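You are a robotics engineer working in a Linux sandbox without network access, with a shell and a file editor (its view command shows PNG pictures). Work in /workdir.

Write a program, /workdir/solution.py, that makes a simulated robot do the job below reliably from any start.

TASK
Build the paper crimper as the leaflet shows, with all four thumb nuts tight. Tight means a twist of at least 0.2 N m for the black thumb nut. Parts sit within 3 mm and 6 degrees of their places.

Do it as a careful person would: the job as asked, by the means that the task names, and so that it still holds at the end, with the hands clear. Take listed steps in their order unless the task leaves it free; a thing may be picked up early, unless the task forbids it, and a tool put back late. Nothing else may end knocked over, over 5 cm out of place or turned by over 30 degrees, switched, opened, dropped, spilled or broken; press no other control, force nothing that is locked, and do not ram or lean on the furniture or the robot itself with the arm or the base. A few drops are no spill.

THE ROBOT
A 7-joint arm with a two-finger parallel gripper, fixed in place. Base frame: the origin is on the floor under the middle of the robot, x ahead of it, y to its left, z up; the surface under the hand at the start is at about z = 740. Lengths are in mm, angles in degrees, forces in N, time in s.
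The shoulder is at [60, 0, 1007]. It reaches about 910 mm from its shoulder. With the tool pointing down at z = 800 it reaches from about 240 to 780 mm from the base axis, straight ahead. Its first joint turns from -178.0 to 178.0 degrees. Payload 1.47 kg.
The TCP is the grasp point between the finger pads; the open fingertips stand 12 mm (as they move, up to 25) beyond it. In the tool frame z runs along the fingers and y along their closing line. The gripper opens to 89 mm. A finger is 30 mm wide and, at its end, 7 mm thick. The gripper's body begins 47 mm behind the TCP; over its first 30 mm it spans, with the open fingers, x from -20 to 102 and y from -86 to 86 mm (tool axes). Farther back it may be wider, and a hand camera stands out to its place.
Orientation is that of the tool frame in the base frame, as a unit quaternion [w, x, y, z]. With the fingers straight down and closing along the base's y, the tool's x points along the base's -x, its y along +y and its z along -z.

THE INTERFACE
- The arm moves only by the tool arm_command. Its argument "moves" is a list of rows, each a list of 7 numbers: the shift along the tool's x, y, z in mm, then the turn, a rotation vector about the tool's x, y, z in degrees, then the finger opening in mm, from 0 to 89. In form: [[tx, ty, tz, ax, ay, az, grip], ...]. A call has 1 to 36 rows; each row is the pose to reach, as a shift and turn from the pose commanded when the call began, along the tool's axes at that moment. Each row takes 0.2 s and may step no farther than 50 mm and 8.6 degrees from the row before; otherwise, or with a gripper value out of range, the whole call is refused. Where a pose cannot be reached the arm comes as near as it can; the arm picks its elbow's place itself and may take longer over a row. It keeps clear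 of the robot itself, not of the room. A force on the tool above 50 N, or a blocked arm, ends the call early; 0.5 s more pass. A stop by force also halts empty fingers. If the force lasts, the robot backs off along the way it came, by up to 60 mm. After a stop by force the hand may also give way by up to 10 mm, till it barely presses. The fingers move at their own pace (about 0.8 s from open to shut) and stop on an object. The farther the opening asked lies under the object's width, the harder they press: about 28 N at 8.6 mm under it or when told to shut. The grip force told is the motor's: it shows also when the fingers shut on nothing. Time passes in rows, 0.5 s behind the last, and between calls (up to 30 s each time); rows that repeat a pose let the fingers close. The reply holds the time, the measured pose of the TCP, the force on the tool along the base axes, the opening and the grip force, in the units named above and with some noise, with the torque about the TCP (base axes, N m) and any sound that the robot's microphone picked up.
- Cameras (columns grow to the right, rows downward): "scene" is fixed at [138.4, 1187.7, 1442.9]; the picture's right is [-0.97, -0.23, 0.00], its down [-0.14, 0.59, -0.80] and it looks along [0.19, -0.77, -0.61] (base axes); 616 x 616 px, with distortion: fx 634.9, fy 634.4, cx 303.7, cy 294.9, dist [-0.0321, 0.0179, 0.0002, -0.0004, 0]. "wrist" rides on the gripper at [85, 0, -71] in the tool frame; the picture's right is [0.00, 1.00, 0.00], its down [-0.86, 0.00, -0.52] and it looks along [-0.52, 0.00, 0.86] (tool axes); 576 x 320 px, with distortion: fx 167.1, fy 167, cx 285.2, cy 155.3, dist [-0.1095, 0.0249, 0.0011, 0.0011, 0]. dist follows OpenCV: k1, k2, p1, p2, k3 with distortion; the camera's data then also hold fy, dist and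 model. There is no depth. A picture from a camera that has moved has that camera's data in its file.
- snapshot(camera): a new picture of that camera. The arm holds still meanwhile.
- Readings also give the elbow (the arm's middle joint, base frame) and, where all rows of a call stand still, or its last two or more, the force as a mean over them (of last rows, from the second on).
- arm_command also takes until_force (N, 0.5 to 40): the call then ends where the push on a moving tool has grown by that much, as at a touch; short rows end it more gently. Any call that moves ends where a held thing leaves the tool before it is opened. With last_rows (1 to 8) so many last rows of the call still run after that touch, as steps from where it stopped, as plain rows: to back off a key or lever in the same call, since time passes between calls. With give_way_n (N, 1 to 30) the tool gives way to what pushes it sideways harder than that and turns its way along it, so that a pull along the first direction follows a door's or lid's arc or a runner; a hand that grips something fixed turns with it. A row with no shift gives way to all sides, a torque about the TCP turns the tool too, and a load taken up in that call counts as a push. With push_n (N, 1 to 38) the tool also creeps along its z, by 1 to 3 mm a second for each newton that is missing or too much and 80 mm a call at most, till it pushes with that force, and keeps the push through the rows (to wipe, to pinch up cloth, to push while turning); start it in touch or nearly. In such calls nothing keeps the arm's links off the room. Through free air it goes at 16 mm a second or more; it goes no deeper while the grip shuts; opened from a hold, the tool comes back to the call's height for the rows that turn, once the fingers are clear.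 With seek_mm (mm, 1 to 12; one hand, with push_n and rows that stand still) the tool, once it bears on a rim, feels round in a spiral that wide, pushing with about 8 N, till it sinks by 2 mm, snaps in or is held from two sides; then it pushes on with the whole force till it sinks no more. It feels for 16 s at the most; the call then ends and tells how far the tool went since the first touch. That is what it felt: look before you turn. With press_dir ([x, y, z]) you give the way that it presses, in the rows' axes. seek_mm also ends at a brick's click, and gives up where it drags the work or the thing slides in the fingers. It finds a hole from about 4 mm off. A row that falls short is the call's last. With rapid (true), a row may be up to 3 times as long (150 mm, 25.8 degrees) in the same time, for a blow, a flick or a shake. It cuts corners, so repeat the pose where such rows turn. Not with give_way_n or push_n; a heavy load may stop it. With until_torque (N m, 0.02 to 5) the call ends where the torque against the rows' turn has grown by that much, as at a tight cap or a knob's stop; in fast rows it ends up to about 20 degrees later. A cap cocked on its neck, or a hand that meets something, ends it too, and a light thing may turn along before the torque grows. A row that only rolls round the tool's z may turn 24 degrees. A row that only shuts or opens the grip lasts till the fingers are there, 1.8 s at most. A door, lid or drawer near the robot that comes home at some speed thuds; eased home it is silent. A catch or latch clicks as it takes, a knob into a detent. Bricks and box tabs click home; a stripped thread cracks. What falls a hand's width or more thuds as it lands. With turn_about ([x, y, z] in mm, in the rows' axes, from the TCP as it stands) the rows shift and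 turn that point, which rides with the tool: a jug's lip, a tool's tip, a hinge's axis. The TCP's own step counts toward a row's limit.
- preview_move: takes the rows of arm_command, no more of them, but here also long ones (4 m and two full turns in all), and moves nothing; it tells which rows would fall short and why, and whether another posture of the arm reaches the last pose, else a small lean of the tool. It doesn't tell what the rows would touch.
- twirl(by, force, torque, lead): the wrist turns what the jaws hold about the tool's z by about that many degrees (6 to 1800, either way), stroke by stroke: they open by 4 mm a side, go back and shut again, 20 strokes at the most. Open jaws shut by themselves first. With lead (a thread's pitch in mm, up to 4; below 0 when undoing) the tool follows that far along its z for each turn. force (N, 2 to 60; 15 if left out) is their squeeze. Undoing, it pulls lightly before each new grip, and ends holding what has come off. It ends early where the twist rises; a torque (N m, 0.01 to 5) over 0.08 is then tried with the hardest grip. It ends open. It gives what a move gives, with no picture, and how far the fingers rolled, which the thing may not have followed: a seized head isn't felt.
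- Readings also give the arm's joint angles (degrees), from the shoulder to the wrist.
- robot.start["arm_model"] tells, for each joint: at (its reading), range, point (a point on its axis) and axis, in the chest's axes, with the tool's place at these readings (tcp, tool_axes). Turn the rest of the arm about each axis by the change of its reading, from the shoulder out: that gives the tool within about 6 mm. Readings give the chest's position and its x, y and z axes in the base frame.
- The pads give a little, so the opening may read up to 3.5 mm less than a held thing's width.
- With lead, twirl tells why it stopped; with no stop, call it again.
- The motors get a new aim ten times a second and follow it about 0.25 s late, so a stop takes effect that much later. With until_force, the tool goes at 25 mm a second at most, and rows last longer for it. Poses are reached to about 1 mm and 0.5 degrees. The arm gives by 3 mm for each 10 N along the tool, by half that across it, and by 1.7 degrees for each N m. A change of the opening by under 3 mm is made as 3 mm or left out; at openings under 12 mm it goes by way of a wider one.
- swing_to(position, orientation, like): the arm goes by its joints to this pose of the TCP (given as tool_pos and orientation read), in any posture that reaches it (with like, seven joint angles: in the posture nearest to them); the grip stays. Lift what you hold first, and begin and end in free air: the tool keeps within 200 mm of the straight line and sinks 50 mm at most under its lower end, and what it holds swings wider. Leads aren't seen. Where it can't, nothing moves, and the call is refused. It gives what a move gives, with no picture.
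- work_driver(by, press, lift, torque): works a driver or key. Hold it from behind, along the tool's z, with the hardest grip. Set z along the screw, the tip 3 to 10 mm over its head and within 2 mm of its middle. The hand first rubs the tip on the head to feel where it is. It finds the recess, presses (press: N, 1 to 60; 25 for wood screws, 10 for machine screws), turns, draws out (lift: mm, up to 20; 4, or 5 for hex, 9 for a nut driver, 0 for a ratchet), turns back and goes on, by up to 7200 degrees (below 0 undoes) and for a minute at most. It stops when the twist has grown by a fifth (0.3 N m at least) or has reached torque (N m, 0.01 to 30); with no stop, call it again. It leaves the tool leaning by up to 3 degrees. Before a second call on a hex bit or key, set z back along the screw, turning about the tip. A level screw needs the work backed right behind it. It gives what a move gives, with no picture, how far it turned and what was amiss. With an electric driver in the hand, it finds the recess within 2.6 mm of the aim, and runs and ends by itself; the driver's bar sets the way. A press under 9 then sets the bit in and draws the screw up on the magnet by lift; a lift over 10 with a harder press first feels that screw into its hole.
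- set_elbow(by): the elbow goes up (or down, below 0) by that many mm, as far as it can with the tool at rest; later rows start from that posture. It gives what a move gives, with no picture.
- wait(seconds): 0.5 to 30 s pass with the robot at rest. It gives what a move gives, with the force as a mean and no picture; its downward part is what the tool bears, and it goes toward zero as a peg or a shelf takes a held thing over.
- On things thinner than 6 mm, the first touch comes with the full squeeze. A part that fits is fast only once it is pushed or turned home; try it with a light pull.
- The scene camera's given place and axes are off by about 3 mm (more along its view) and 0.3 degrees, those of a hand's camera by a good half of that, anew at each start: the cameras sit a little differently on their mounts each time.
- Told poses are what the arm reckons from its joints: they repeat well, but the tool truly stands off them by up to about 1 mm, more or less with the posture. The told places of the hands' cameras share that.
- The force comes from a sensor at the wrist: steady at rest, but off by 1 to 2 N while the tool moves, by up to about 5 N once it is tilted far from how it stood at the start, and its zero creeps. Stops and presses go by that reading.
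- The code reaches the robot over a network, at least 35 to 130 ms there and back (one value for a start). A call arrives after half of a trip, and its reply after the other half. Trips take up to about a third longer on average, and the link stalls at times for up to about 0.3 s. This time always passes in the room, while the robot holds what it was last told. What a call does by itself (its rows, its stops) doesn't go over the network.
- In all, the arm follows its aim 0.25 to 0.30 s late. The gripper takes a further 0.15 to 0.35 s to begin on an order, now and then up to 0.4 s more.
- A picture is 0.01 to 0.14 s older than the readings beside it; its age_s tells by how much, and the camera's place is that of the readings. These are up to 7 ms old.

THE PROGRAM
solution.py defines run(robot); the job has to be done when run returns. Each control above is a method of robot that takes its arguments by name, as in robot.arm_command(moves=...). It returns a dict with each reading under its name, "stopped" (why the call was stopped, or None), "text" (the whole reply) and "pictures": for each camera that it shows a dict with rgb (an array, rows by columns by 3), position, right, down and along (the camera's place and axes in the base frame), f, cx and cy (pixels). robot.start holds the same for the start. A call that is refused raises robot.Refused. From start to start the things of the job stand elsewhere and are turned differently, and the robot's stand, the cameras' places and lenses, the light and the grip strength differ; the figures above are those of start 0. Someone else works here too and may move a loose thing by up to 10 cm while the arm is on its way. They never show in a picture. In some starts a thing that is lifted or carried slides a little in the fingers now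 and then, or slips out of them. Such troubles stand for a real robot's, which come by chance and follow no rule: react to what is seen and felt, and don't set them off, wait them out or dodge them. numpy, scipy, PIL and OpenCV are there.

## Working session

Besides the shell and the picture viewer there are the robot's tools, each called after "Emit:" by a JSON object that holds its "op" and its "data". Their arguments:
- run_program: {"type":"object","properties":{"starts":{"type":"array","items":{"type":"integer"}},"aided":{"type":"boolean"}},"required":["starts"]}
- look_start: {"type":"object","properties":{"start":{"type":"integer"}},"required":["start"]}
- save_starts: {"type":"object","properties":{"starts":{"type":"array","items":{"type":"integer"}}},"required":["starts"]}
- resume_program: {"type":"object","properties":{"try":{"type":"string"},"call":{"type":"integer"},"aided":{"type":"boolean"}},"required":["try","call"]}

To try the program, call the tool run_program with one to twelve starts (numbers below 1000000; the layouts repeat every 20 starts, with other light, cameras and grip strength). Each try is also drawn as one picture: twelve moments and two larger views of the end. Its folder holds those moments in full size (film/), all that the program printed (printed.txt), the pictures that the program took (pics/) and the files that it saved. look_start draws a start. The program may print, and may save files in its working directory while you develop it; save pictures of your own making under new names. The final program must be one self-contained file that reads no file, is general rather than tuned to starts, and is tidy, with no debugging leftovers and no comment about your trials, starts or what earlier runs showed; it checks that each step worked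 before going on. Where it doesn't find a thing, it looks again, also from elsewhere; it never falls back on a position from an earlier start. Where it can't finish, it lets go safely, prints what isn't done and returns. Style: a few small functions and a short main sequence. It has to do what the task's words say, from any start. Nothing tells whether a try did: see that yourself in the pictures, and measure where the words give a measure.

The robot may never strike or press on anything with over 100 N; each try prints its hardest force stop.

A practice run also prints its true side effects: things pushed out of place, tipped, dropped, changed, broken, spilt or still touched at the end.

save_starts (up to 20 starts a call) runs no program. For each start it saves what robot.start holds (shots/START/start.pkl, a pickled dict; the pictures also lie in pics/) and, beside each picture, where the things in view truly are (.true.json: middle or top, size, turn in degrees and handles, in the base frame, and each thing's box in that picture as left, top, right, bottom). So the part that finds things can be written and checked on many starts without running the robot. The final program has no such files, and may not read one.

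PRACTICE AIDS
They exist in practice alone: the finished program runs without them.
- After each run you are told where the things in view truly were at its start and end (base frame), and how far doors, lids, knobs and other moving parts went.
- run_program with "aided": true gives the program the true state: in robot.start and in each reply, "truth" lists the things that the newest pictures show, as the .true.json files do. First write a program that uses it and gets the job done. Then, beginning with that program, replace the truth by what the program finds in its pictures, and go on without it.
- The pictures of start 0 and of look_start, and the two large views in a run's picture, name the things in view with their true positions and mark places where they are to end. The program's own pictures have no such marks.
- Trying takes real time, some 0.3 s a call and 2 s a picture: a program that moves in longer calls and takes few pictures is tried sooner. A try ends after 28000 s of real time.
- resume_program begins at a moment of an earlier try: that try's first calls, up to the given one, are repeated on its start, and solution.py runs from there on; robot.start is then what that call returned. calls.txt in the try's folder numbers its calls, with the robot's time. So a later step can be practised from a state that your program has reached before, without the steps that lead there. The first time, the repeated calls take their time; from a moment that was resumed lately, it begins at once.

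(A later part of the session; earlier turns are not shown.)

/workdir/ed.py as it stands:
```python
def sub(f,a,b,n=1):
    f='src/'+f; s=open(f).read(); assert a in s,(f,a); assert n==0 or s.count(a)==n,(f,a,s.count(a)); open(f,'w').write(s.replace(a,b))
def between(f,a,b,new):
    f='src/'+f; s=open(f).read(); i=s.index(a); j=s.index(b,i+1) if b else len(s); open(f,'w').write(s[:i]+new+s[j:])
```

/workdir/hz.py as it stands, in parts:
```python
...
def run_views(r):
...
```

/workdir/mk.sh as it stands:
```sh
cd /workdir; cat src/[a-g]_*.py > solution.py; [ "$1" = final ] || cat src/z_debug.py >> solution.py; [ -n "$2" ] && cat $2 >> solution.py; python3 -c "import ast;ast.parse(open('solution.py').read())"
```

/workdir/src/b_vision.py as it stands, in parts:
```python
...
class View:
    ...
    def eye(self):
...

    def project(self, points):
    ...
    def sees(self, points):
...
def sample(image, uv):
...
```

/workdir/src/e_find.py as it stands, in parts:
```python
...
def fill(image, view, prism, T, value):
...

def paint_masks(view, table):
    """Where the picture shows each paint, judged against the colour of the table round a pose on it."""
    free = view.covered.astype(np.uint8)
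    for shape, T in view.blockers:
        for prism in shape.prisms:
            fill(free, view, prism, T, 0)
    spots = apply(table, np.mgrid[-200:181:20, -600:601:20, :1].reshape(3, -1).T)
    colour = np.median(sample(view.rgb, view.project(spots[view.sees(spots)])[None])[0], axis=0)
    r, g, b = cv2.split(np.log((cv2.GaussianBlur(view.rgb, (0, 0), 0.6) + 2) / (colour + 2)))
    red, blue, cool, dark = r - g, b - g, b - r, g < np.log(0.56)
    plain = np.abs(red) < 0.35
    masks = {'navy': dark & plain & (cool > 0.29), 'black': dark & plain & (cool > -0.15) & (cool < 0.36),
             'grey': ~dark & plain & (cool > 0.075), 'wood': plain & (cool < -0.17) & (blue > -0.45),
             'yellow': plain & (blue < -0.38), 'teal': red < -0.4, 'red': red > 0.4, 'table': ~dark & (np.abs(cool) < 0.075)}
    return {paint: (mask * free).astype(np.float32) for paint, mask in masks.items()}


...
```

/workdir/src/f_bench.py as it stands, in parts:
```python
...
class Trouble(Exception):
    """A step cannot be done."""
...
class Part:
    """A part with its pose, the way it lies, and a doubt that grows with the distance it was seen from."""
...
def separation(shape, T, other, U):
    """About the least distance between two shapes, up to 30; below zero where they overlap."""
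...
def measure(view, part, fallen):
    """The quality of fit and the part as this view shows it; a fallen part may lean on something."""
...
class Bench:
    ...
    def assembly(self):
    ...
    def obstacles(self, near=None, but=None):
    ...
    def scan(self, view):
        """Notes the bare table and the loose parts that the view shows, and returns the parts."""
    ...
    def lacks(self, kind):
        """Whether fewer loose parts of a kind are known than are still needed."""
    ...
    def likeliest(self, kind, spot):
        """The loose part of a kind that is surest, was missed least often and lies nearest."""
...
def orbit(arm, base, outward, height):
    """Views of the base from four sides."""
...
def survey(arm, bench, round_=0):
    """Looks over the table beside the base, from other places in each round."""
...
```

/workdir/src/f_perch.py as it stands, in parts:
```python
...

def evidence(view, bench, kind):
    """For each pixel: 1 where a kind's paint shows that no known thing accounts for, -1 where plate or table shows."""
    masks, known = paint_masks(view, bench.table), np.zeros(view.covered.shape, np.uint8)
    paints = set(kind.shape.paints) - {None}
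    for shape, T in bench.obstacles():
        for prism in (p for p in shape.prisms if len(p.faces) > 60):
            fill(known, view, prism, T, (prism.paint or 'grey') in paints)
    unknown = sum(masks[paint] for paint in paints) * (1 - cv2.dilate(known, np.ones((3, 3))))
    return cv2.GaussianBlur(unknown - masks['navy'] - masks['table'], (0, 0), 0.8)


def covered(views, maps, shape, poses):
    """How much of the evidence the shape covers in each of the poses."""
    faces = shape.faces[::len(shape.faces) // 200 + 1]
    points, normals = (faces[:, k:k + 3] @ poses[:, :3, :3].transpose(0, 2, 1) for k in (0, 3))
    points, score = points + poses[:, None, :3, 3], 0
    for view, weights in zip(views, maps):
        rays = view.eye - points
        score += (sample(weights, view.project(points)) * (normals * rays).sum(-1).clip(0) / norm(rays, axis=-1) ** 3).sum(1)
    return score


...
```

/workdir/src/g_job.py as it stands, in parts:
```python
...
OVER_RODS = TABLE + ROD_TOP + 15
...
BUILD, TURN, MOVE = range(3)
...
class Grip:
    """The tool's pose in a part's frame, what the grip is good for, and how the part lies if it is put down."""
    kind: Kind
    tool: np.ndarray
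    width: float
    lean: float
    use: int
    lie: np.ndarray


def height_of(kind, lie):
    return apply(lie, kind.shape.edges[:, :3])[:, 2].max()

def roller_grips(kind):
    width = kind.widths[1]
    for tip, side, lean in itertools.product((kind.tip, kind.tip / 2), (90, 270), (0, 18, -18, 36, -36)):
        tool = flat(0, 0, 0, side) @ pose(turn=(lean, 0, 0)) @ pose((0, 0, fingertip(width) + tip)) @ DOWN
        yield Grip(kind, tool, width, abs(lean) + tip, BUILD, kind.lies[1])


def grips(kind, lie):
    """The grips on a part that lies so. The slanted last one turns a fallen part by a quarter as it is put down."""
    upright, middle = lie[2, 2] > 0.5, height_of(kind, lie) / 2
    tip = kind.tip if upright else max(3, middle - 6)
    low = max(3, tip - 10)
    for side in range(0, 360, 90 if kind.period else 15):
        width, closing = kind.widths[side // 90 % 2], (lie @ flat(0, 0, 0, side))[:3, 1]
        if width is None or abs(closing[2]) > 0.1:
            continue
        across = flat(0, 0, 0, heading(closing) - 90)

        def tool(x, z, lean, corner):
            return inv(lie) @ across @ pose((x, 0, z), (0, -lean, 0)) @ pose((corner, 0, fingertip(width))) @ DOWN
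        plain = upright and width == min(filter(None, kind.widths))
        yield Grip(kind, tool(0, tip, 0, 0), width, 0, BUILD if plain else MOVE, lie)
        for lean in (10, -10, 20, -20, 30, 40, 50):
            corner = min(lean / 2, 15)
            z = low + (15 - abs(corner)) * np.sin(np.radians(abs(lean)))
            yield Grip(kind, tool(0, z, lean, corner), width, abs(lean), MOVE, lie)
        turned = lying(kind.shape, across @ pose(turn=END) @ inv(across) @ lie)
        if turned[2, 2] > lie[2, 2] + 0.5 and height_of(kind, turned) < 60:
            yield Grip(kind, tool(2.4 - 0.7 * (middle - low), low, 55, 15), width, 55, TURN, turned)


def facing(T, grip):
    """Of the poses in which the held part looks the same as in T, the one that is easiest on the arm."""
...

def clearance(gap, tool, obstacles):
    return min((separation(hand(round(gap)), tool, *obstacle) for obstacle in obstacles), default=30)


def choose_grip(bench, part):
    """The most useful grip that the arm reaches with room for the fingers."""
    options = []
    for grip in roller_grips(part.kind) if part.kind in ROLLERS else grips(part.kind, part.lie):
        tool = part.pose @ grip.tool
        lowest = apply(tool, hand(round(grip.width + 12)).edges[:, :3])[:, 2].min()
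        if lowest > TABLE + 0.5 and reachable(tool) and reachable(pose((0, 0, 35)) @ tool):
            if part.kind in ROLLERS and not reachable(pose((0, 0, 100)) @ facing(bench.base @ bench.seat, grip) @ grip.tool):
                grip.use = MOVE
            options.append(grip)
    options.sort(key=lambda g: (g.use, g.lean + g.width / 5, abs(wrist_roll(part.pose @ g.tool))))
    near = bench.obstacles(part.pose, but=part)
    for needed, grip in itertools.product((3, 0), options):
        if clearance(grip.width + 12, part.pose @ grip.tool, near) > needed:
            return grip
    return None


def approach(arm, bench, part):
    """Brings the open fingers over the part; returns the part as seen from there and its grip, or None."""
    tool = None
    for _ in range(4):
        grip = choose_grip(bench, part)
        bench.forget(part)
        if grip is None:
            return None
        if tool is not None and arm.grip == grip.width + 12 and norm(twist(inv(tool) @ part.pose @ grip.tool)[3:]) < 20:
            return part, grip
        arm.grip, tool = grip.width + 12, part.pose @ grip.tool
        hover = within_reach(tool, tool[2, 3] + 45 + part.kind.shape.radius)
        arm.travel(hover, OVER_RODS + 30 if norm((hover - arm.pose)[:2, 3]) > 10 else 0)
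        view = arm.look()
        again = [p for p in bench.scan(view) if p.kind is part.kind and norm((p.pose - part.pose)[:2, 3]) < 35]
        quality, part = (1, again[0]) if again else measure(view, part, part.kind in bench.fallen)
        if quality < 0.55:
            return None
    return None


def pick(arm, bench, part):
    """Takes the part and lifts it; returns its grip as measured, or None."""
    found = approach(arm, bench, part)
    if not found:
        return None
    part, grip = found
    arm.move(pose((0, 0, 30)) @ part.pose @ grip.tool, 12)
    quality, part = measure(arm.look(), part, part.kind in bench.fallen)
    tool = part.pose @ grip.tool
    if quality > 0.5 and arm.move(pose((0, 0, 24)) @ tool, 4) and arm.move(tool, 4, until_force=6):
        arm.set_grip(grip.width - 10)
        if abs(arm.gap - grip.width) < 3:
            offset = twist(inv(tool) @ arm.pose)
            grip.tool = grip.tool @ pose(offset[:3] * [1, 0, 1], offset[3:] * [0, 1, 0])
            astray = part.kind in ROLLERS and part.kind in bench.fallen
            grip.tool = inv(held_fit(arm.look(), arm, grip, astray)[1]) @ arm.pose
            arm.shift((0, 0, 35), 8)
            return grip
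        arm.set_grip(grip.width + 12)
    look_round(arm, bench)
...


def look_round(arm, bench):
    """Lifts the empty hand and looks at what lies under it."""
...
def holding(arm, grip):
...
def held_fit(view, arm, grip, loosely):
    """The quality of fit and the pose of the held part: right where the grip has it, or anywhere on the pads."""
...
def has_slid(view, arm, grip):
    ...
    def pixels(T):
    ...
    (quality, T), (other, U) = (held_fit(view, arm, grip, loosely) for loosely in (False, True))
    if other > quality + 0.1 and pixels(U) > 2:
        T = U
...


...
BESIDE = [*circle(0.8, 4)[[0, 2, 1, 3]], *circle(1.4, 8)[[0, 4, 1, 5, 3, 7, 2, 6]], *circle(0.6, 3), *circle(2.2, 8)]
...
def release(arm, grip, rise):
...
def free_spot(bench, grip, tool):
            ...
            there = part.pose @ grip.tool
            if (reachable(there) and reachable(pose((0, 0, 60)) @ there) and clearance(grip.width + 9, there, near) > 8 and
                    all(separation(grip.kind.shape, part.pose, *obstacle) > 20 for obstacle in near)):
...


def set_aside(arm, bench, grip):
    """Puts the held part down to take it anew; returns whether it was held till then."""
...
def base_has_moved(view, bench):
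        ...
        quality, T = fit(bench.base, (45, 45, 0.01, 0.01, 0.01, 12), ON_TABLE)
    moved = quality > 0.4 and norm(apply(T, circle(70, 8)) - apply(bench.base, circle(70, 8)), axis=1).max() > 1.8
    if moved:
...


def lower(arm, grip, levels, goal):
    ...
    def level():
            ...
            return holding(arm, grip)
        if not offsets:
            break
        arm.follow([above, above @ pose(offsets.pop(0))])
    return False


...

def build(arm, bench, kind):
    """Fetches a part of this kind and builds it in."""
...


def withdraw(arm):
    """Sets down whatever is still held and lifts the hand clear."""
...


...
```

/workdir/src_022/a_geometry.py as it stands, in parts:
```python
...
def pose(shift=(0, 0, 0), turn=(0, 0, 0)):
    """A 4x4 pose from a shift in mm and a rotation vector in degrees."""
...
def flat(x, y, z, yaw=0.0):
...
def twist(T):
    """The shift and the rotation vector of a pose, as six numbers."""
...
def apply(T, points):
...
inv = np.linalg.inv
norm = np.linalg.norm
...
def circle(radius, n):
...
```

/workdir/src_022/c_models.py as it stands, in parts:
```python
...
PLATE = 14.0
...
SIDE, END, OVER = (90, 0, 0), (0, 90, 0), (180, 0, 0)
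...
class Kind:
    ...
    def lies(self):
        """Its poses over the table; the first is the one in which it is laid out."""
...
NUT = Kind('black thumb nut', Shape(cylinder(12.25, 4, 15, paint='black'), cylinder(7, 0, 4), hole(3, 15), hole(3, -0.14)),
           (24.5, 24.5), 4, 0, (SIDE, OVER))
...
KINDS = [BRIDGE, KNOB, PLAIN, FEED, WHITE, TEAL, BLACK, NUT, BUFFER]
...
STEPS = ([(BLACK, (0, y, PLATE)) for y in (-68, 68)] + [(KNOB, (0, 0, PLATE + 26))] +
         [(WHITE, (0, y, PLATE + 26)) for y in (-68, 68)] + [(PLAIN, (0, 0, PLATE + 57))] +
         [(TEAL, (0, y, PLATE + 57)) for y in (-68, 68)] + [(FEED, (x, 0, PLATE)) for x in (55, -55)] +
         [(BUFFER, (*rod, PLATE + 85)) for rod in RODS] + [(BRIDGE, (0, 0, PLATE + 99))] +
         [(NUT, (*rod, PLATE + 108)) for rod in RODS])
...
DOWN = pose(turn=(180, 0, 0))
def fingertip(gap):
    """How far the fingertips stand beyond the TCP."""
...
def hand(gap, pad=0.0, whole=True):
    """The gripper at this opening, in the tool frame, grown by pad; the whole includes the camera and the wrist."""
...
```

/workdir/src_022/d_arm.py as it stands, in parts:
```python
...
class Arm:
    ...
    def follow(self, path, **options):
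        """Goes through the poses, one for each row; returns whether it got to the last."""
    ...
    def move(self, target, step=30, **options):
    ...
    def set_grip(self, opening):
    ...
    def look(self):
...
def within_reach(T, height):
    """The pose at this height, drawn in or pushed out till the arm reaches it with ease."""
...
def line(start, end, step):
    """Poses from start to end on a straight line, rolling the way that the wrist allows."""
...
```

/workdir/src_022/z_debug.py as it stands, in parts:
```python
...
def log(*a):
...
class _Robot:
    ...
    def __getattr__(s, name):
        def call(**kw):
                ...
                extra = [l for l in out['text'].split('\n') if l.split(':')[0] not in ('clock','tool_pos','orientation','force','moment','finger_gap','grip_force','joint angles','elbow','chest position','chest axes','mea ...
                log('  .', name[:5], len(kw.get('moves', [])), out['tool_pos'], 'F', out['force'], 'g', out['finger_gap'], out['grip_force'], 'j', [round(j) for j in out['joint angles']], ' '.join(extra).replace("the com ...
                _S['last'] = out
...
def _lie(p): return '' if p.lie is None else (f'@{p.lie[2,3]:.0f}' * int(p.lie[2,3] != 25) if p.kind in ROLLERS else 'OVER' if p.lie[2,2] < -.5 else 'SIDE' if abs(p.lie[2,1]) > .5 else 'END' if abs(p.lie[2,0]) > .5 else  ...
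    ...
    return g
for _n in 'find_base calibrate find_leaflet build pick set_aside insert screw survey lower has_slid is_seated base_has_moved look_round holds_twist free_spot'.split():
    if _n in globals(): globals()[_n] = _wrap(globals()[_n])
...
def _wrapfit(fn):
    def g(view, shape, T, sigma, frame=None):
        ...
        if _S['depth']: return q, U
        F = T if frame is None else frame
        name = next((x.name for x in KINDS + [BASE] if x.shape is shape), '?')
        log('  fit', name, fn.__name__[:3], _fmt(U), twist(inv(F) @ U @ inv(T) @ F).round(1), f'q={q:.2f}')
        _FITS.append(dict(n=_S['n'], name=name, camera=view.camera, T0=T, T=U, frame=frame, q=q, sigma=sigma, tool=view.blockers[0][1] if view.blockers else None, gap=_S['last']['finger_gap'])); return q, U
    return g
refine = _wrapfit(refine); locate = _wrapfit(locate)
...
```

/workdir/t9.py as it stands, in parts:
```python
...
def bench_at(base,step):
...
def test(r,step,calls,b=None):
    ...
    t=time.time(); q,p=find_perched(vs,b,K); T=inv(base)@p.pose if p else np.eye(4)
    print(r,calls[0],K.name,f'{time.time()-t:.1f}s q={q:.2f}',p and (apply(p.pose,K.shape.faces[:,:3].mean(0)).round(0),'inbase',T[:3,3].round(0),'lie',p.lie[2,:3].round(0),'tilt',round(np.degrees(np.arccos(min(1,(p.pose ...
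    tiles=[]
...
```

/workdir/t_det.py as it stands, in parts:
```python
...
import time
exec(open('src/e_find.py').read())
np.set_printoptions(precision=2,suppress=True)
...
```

```bash
cd /workdir; cat > /tmp/e5.py <<'EOF'
from ed import *
between('e_find.py','def paint_masks','    red, blue, cool','''def tints(view, spots):
    """The logarithms of the picture's red, green and blue over the usual colour at these spots."""
    colour = np.median(sample(view.rgb, view.project(spots[view.sees(spots)])[None])[0], axis=0)
    return cv2.split(np.log((cv2.GaussianBlur(view.rgb, (0, 0), 0.6) + 2) / (colour + 2)))


def paint_masks(view, table):
    """Where the picture shows each paint, judged against the colour of the table round a pose on it."""
    free = view.covered.astype(np.uint8)
    for shape, T in view.blockers:
        for prism in shape.prisms:
            fill(free, view, prism, T, 0)
    r, g, b = tints(view, apply(table, np.mgrid[-200:181:20, -600:601:20, :1].reshape(3, -1).T))
''')
between('f_perch.py','def evidence','def covered','''def evidence(view, bench, kind):
    """For each pixel: 1 where a kind's paint shows that no known thing accounts for, -1 where plate or table shows."""
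    masks, known = paint_masks(view, bench.table), np.zeros(view.covered.shape, np.uint8)
    r, g, b = tints(view, apply(bench.base, circle(1, 60) * (88, 100, 0) + (0, 0, PLATE)))
    dark, black = masks['navy'] + masks['black'] > 0, (b - r < -0.08) | (g < -0.75)
    masks.update(black=dark & black, navy=dark & ~black)
    paints = set(kind.shape.paints) - {None}
    for shape, T in bench.obstacles():
        for prism in (p for p in shape.prisms if len(p.faces) > 60):
            fill(known, view, prism, T, prism.paint is None or prism.paint in paints)
    unknown = sum(masks[paint] for paint in paints) * (1 - cv2.dilate(known, np.ones((3, 3))))
    return cv2.GaussianBlur(np.float32(unknown) - masks['navy'] - masks['table'], (0, 0), 0.8)


''')
# ---- job
between('g_job.py','def roller_grips','def grips','''def roller_grips(kind):
    """The grips on a roller; those off its middle or slanted along it only serve to move it."""
    width = kind.widths[1]
    for tip, side, lean in itertools.product((kind.tip, kind.tip / 2), (90, 270), (0, 18, -18, 36, -36, 54, -54)):
        for shift, slant in itertools.product((0, 35, -35), (0, 30)):
            tool = flat(0, 0, 0, side) @ pose((shift, 0, 0), (lean, 0, 0)) @ pose(turn=(0, -slant, 0))
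            use = MOVE if shift or slant or abs(lean) > 40 else BUILD
            yield Grip(kind, tool @ pose((slant / 3, 0, fingertip(width) + tip)) @ DOWN, width,
                       abs(lean) + tip + slant + abs(shift), use, kind.lies[1])


''')
sub('g_job.py','''        for lean in (10, -10, 20, -20, 30, 40, 50):
            corner = min(lean / 2, 15)
            z = low + (15 - abs(corner)) * np.sin(np.radians(abs(lean)))
            yield Grip(kind, tool(0, z, lean, corner), width, abs(lean), MOVE, lie)
''','''        for lean, shift in itertools.product((10, -10, 20, -20, 30, -30, 40, 50), (0, 20, -20) if kind.period else (0,)):
            corner = np.clip(lean / 2, -15, 15)
            z = low + (15 - abs(corner)) * np.sin(np.radians(abs(lean)))
            yield Grip(kind, tool(shift, z, lean, corner), width, abs(lean) + 2 * abs(shift), MOVE, lie)
''')
between('g_job.py','def clearance','def choose_grip','''def is_clear(gap, tool, obstacles, room):
    """Whether the hand has this much room at the tool's pose and on the way down to it."""
    return all(separation(hand(round(gap)), pose((0, 0, up)) @ tool, *obstacle) > room for up in (0, 30) for obstacle in obstacles)


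''')
sub('g_job.py','''    for needed, grip in itertools.product((3, 0), options):
        if clearance(grip.width + 12, part.pose @ grip.tool, near) > needed:
''','''    for room, grip in itertools.product((3, 0), options):
        if is_clear(grip.width + 12, part.pose @ grip.tool, near, room):
''')
sub('g_job.py','clearance(grip.width + 9, there, near) > 8','is_clear(grip.width + 9, there, near, 8)')
sub('g_job.py','''    lie: np.ndarray

''','''    lie: np.ndarray
    quality: float = 1.0

''')
sub('g_job.py','''    quality, part = measure(arm.look(), part, part.kind in bench.fallen)
''','''    view = arm.look()
    view.blockers += bench.assembly()
    quality, part = measure(view, part, part.kind in bench.fallen)
''')
sub('g_job.py','''            grip.tool = inv(held_fit(arm.look(), arm, grip, astray)[1]) @ arm.pose
''','''            grip.quality, T = held_fit(arm.look(), arm, grip, astray)
            grip.tool = inv(T) @ arm.pose
''')
sub('g_job.py','if other > quality + 0.1 and pixels(U) > 2:','if quality < min(other, grip.quality) - 0.1 and pixels(U) > 2:')
sub('g_job.py','axis=1).max() > 1.8','axis=1).max() > 3.2')
sub('g_job.py','''        if not offsets:
            break
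''','''        if len(offsets) < len(BESIDE) - 7 and level() < goal + 4.5 and grip.kind is not NUT:
            return True
        if not offsets:
            break
''')
between('g_job.py','def build(','def withdraw','''def search_base(arm, bench, kind):
    """Looks on and round the base for a part that fell; one that fell into its seat is noted as built."""
    arm.grip = 89
    views = orbit(arm, bench.base, 10, 205)
    for view in views:
        bench.scan(view)
        del view.blockers[1:]
    quality, part = find_perched(views, bench, kind) if bench.lacks(kind) else (0, None)
    if quality < 0.45:
        return
    for yaw in range(0, 360, kind.period or 5):
        off = twist(inv(bench.base @ bench.seat @ flat(0, 0, 0, yaw)) @ part.pose)
        if kind is not NUT and norm(off[:3]) < 4 and norm(off[3:]) < 6:
            return bench.built.append(Part(kind, bench.seat @ flat(0, 0, 0, yaw)))
    bench.loose.append(part)


def fetch(arm, bench, part):
    """Takes the part and builds it in, or sets it down for a better grip; returns whether it got lost on the way."""
    grip = pick(arm, bench, part)
    if grip is None:
        bench.misses.append(part.pose[:2, 3])
        return False
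    if grip.use == BUILD and insert(arm, bench, grip):
        return False
    return not (holding(arm, grip) and set_aside(arm, bench, grip))


def build(arm, bench, kind):
    """Builds in a part of this kind, looking for it anew whenever it is not where it was."""
    step = len(bench.built)
    for attempt in range(16):
        part = bench.likeliest(kind, arm.pose[:3, 3])
        lost = part is not None and fetch(arm, bench, part)
        if lost or attempt == 3:
            bench.fallen.add(kind)
        if lost:
            look_round(arm, bench)
        if (lost or part is None) and kind in bench.fallen and bench.lacks(kind):
            search_base(arm, bench, kind)
        if len(bench.built) > step:
            return
        if part is None and bench.lacks(kind):
            survey(arm, bench, attempt + 1)
    raise Trouble(f'a {kind.name} could not be built in')


''')
sub('z_debug.py',"'find_base calibrate","'search_base find_perched choose_grip find_base calibrate")
sub('z_debug.py',"        F = T if frame is None else frame\n","        F = T if frame is None else frame\n        if isinstance(view, list):\n            if len(view) > 1: return q, U\n            view = view[0]\n")
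sub('z_debug.py',"'g', out['finger_gap']","'M%.2f' % out['moment'][2], 'g', out['finger_gap']")
EOF
python3 /tmp/e5.py
cat > src/x_drop.py <<'EOF'

# DEV: let parts fall over the base on purpose, and stop before the screwing
_rng = np.random.default_rng(); _DROPS = set(_rng.choice(16, 6, replace=False, p=np.r_[[1.] * 10, [.6] * 4, 1.5, 1.5] / 15.4).tolist()); log('P drops', sorted(_DROPS))
_insert = insert
def insert(arm, bench, grip):
    n = len(bench.built)
    if n not in _DROPS or not holding(arm, grip): return _insert(arm, bench, grip)
    _DROPS.discard(n)
    hanging = arm.pose[2, 3] - apply(arm.pose @ inv(grip.tool), grip.kind.shape.edges[:, :3])[:, 2].min()
    end = facing(bench.base @ bench.seat, grip) @ grip.tool; h = OVER_RODS + 15 + hanging
    path = line(within_reach(arm.aim, h), within_reach(end, h), 40); back = min(int(_rng.choice([0, 0, 1, 2, 3, 4])), len(path) - 1)
    arm.follow(line(arm.aim, within_reach(arm.aim, h), 25))
    if back == 0:
        arm.follow(path); arm.move(pose(np.r_[_rng.normal(0, 2, 2), 0]) @ arm.aim); arm.set_grip(grip.width + 8)
    else:
        k = len(path) - back - 1
        if k: arm.follow(path[:k])
        arm.grip = grip.width + 8; arm.follow(path[k:] + [path[-1]] * 2)
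    arm.set_grip(grip.width - 10); log('P DROP', n, grip.kind.name, back)
    return False
_fp = find_perched
def find_perched(views, bench, kind):
    q, p = _fp(views, bench, kind)
    tr = [(t['centre'], t.get('tilt')) for t in _S.get('truth') or [] if t['name'] == kind.name and norm(np.array(t['centre'][:2]) - bench.base[:2, 3]) < 190 and all(norm(apply(bench.base @ b.pose, b.kind.shape.faces[:, :3].mean(0)) - t['centre']) > 8 for b in bench.built)]
    log('P PERCH', len(bench.built), f'q={q:.2f}', p and (apply(p.pose, kind.shape.faces[:, :3].mean(0)).round().tolist(), _lie(p), round(np.degrees(np.arccos(min(1, (p.pose @ inv(p.lie))[2, 2]))))), 'true', tr)
    pickle.dump((bench.base, bench.leaflet, [(KINDS.index(b.kind), b.pose) for b in bench.built], [(KINDS.index(b.kind), b.pose) for b in bench.loose], tr), open(f"perch{_S['n']}.pkl", 'wb'))
    return q, p
def screw(arm, home):
    release(arm, next(grips(NUT, np.eye(4))), 40); raise Trouble('DEV END')
_build = build
def build(arm, bench, kind):
    if not _DROPS or max(_DROPS) < len(bench.built): raise Trouble('DEV END')
    return _build(arm, bench, kind)
def print(*a): log('P', *a); builtins.print(str(a[0])[:60])
EOF
sed -i 's/s.startswith(.P .): out.append(f.<{n} {s\[2:90\]}>.)/s.startswith("P "): out.append(f"<{n} {s[2:130] if s[2:6]!=chr(83)+chr(116)+chr(111)+chr(112) else s[2:45]}>")/' sm.py; grep -n "P " sm.py
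python3 t9.py 022_start51,1,76,94,101,104 022_start51,1,76,94,101,104 022_start42,7,317,366,373,376; bash mk.sh dbg src/x_drop.py
```

```text
32:        elif s.startswith("P "): out.append(f"<{n} {s[2:130] if s[2:6]!=chr(83)+chr(116)+chr(111)+chr(112) else s[2:45]}>")
022_start51 76 black side block 3.6s q=0.80 (array([580., 147., 766.]), 'inbase', array([-2., 48., 13.]), 'lie', array([0., 0., 1.]), 'tilt', 0)
022_start51 76 black side block 2.5s q=0.80 (array([580., 147., 766.]), 'inbase', array([-2., 48., 13.]), 'lie', array([0., 0., 1.]), 'tilt', 0)
022_start42 317 teal side block 4.3s q=0.90 (array([441., 289., 766.]), 'inbase', array([-75.,  -2.,  26.]), 'lie', array([0., 1., 0.]), 'tilt', 2)
```

View /workdir/view/p.png

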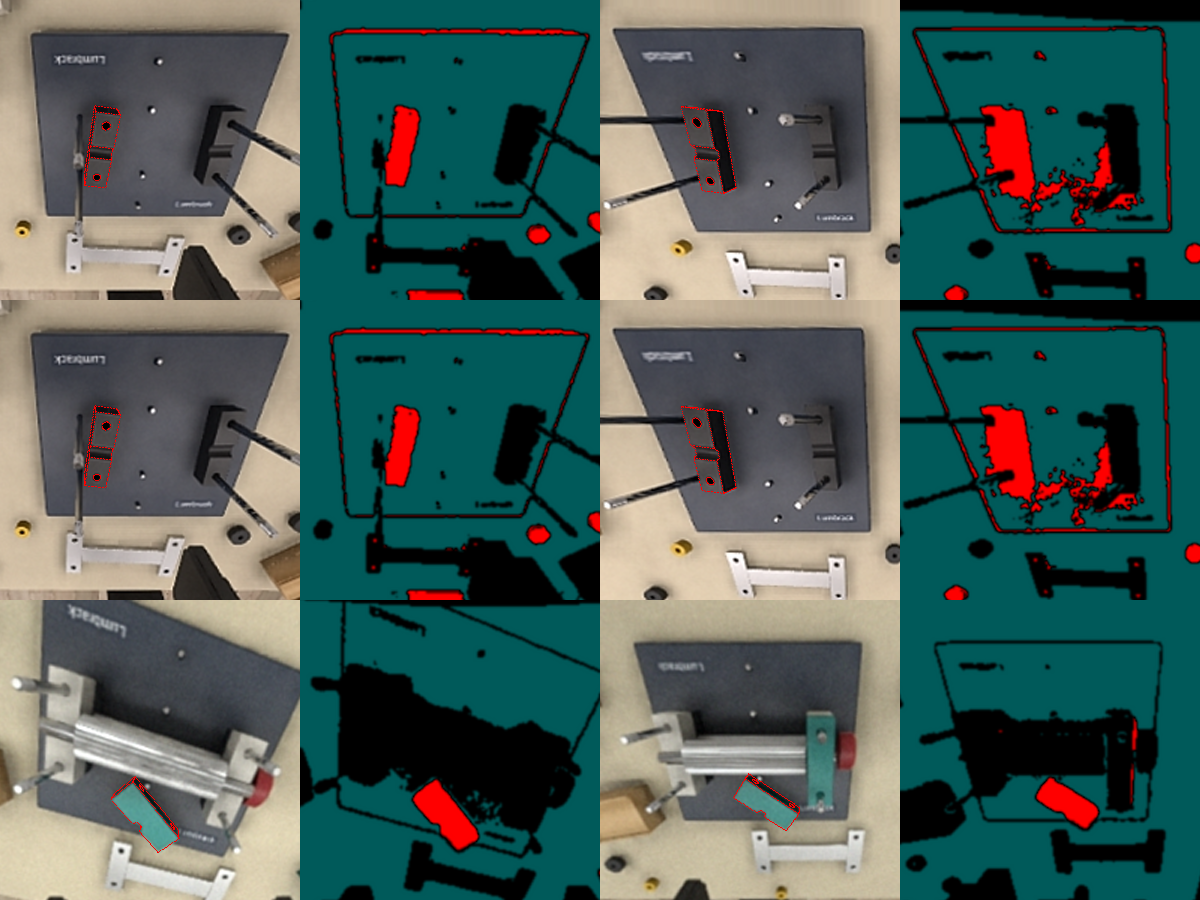

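```bash
cd /workdir
cat > /tmp/g1.py <<'EOF'
import sys; sys.path.insert(0,'/workdir')
from t9 import *
for r,step,calls in [('022_start51',1,[76,94,101,104]),('022_start42',7,[317,366,373,376]),('022_start47',14,[423,432,438,441])]:
    snaps,view,base=run_views(r); b=bench_at(base,step); q,p=find_perched([view(c) for c in calls],b,STEPS[step][0])
    t=time.time(); g=choose_grip(b,p); print(r,g and (g.width,g.lean,g.use,(inv(base)@p.pose@g.tool)[:3,2:].T.round(1)),f'{time.time()-t:.1f}s')
EOF
python3 /tmp/g1.py
```

```text
022_start51 (74, 30, 2, array([[ 0.1,  0.5, -0.9],
       [-1.1, 51.8, 42.2]])) 0.8s
022_start42 (74, 60, 2, array([[  0.3,  -0.2,  -0.9],
       [-77.1,  -0.9,  39.4]])) 0.3s
022_start47 (26, 0, 0, array([[  0. ,  -0. ,  -1. ],
       [ -4.3,  -1.4, 158.9]])) 0.2s
```

```bash
cd /workdir; cat > /tmp/e6.py <<'EOF'
from ed import *
sub('g_job.py','''        for lean, shift in itertools.product((10, -10, 20, -20, 30, -30, 40, 50), (0, 20, -20) if kind.period else (0,)):
''','''        off = min(np.ptp(apply(inv(across) @ lie, kind.shape.edges[:, :3])[:, 0]) // 3, 22) * bool(kind.period)
        for lean, shift in itertools.product((10, -10, 20, -20, 30, -30, 40, 50), {0, off, -off}):
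''')
EOF
python3 /tmp/e6.py; python3 /tmp/g1.py;  bash mk.sh dbg src/x_drop.py
```

```text
022_start51 (74, 30, 2, array([[ 0.1,  0.5, -0.9],
       [-1.1, 51.8, 42.2]])) 0.6s
022_start42 (74, np.float64(58.0), 2, array([[  0.5,  -0.4,  -0.8],
       [-70.7,  -5.6,  40.7]])) 0.2s
022_start47 (26, 0, 0, array([[  0. ,  -0. ,  -1. ],
       [ -4.3,  -1.4, 158.9]])) 0.4s
```

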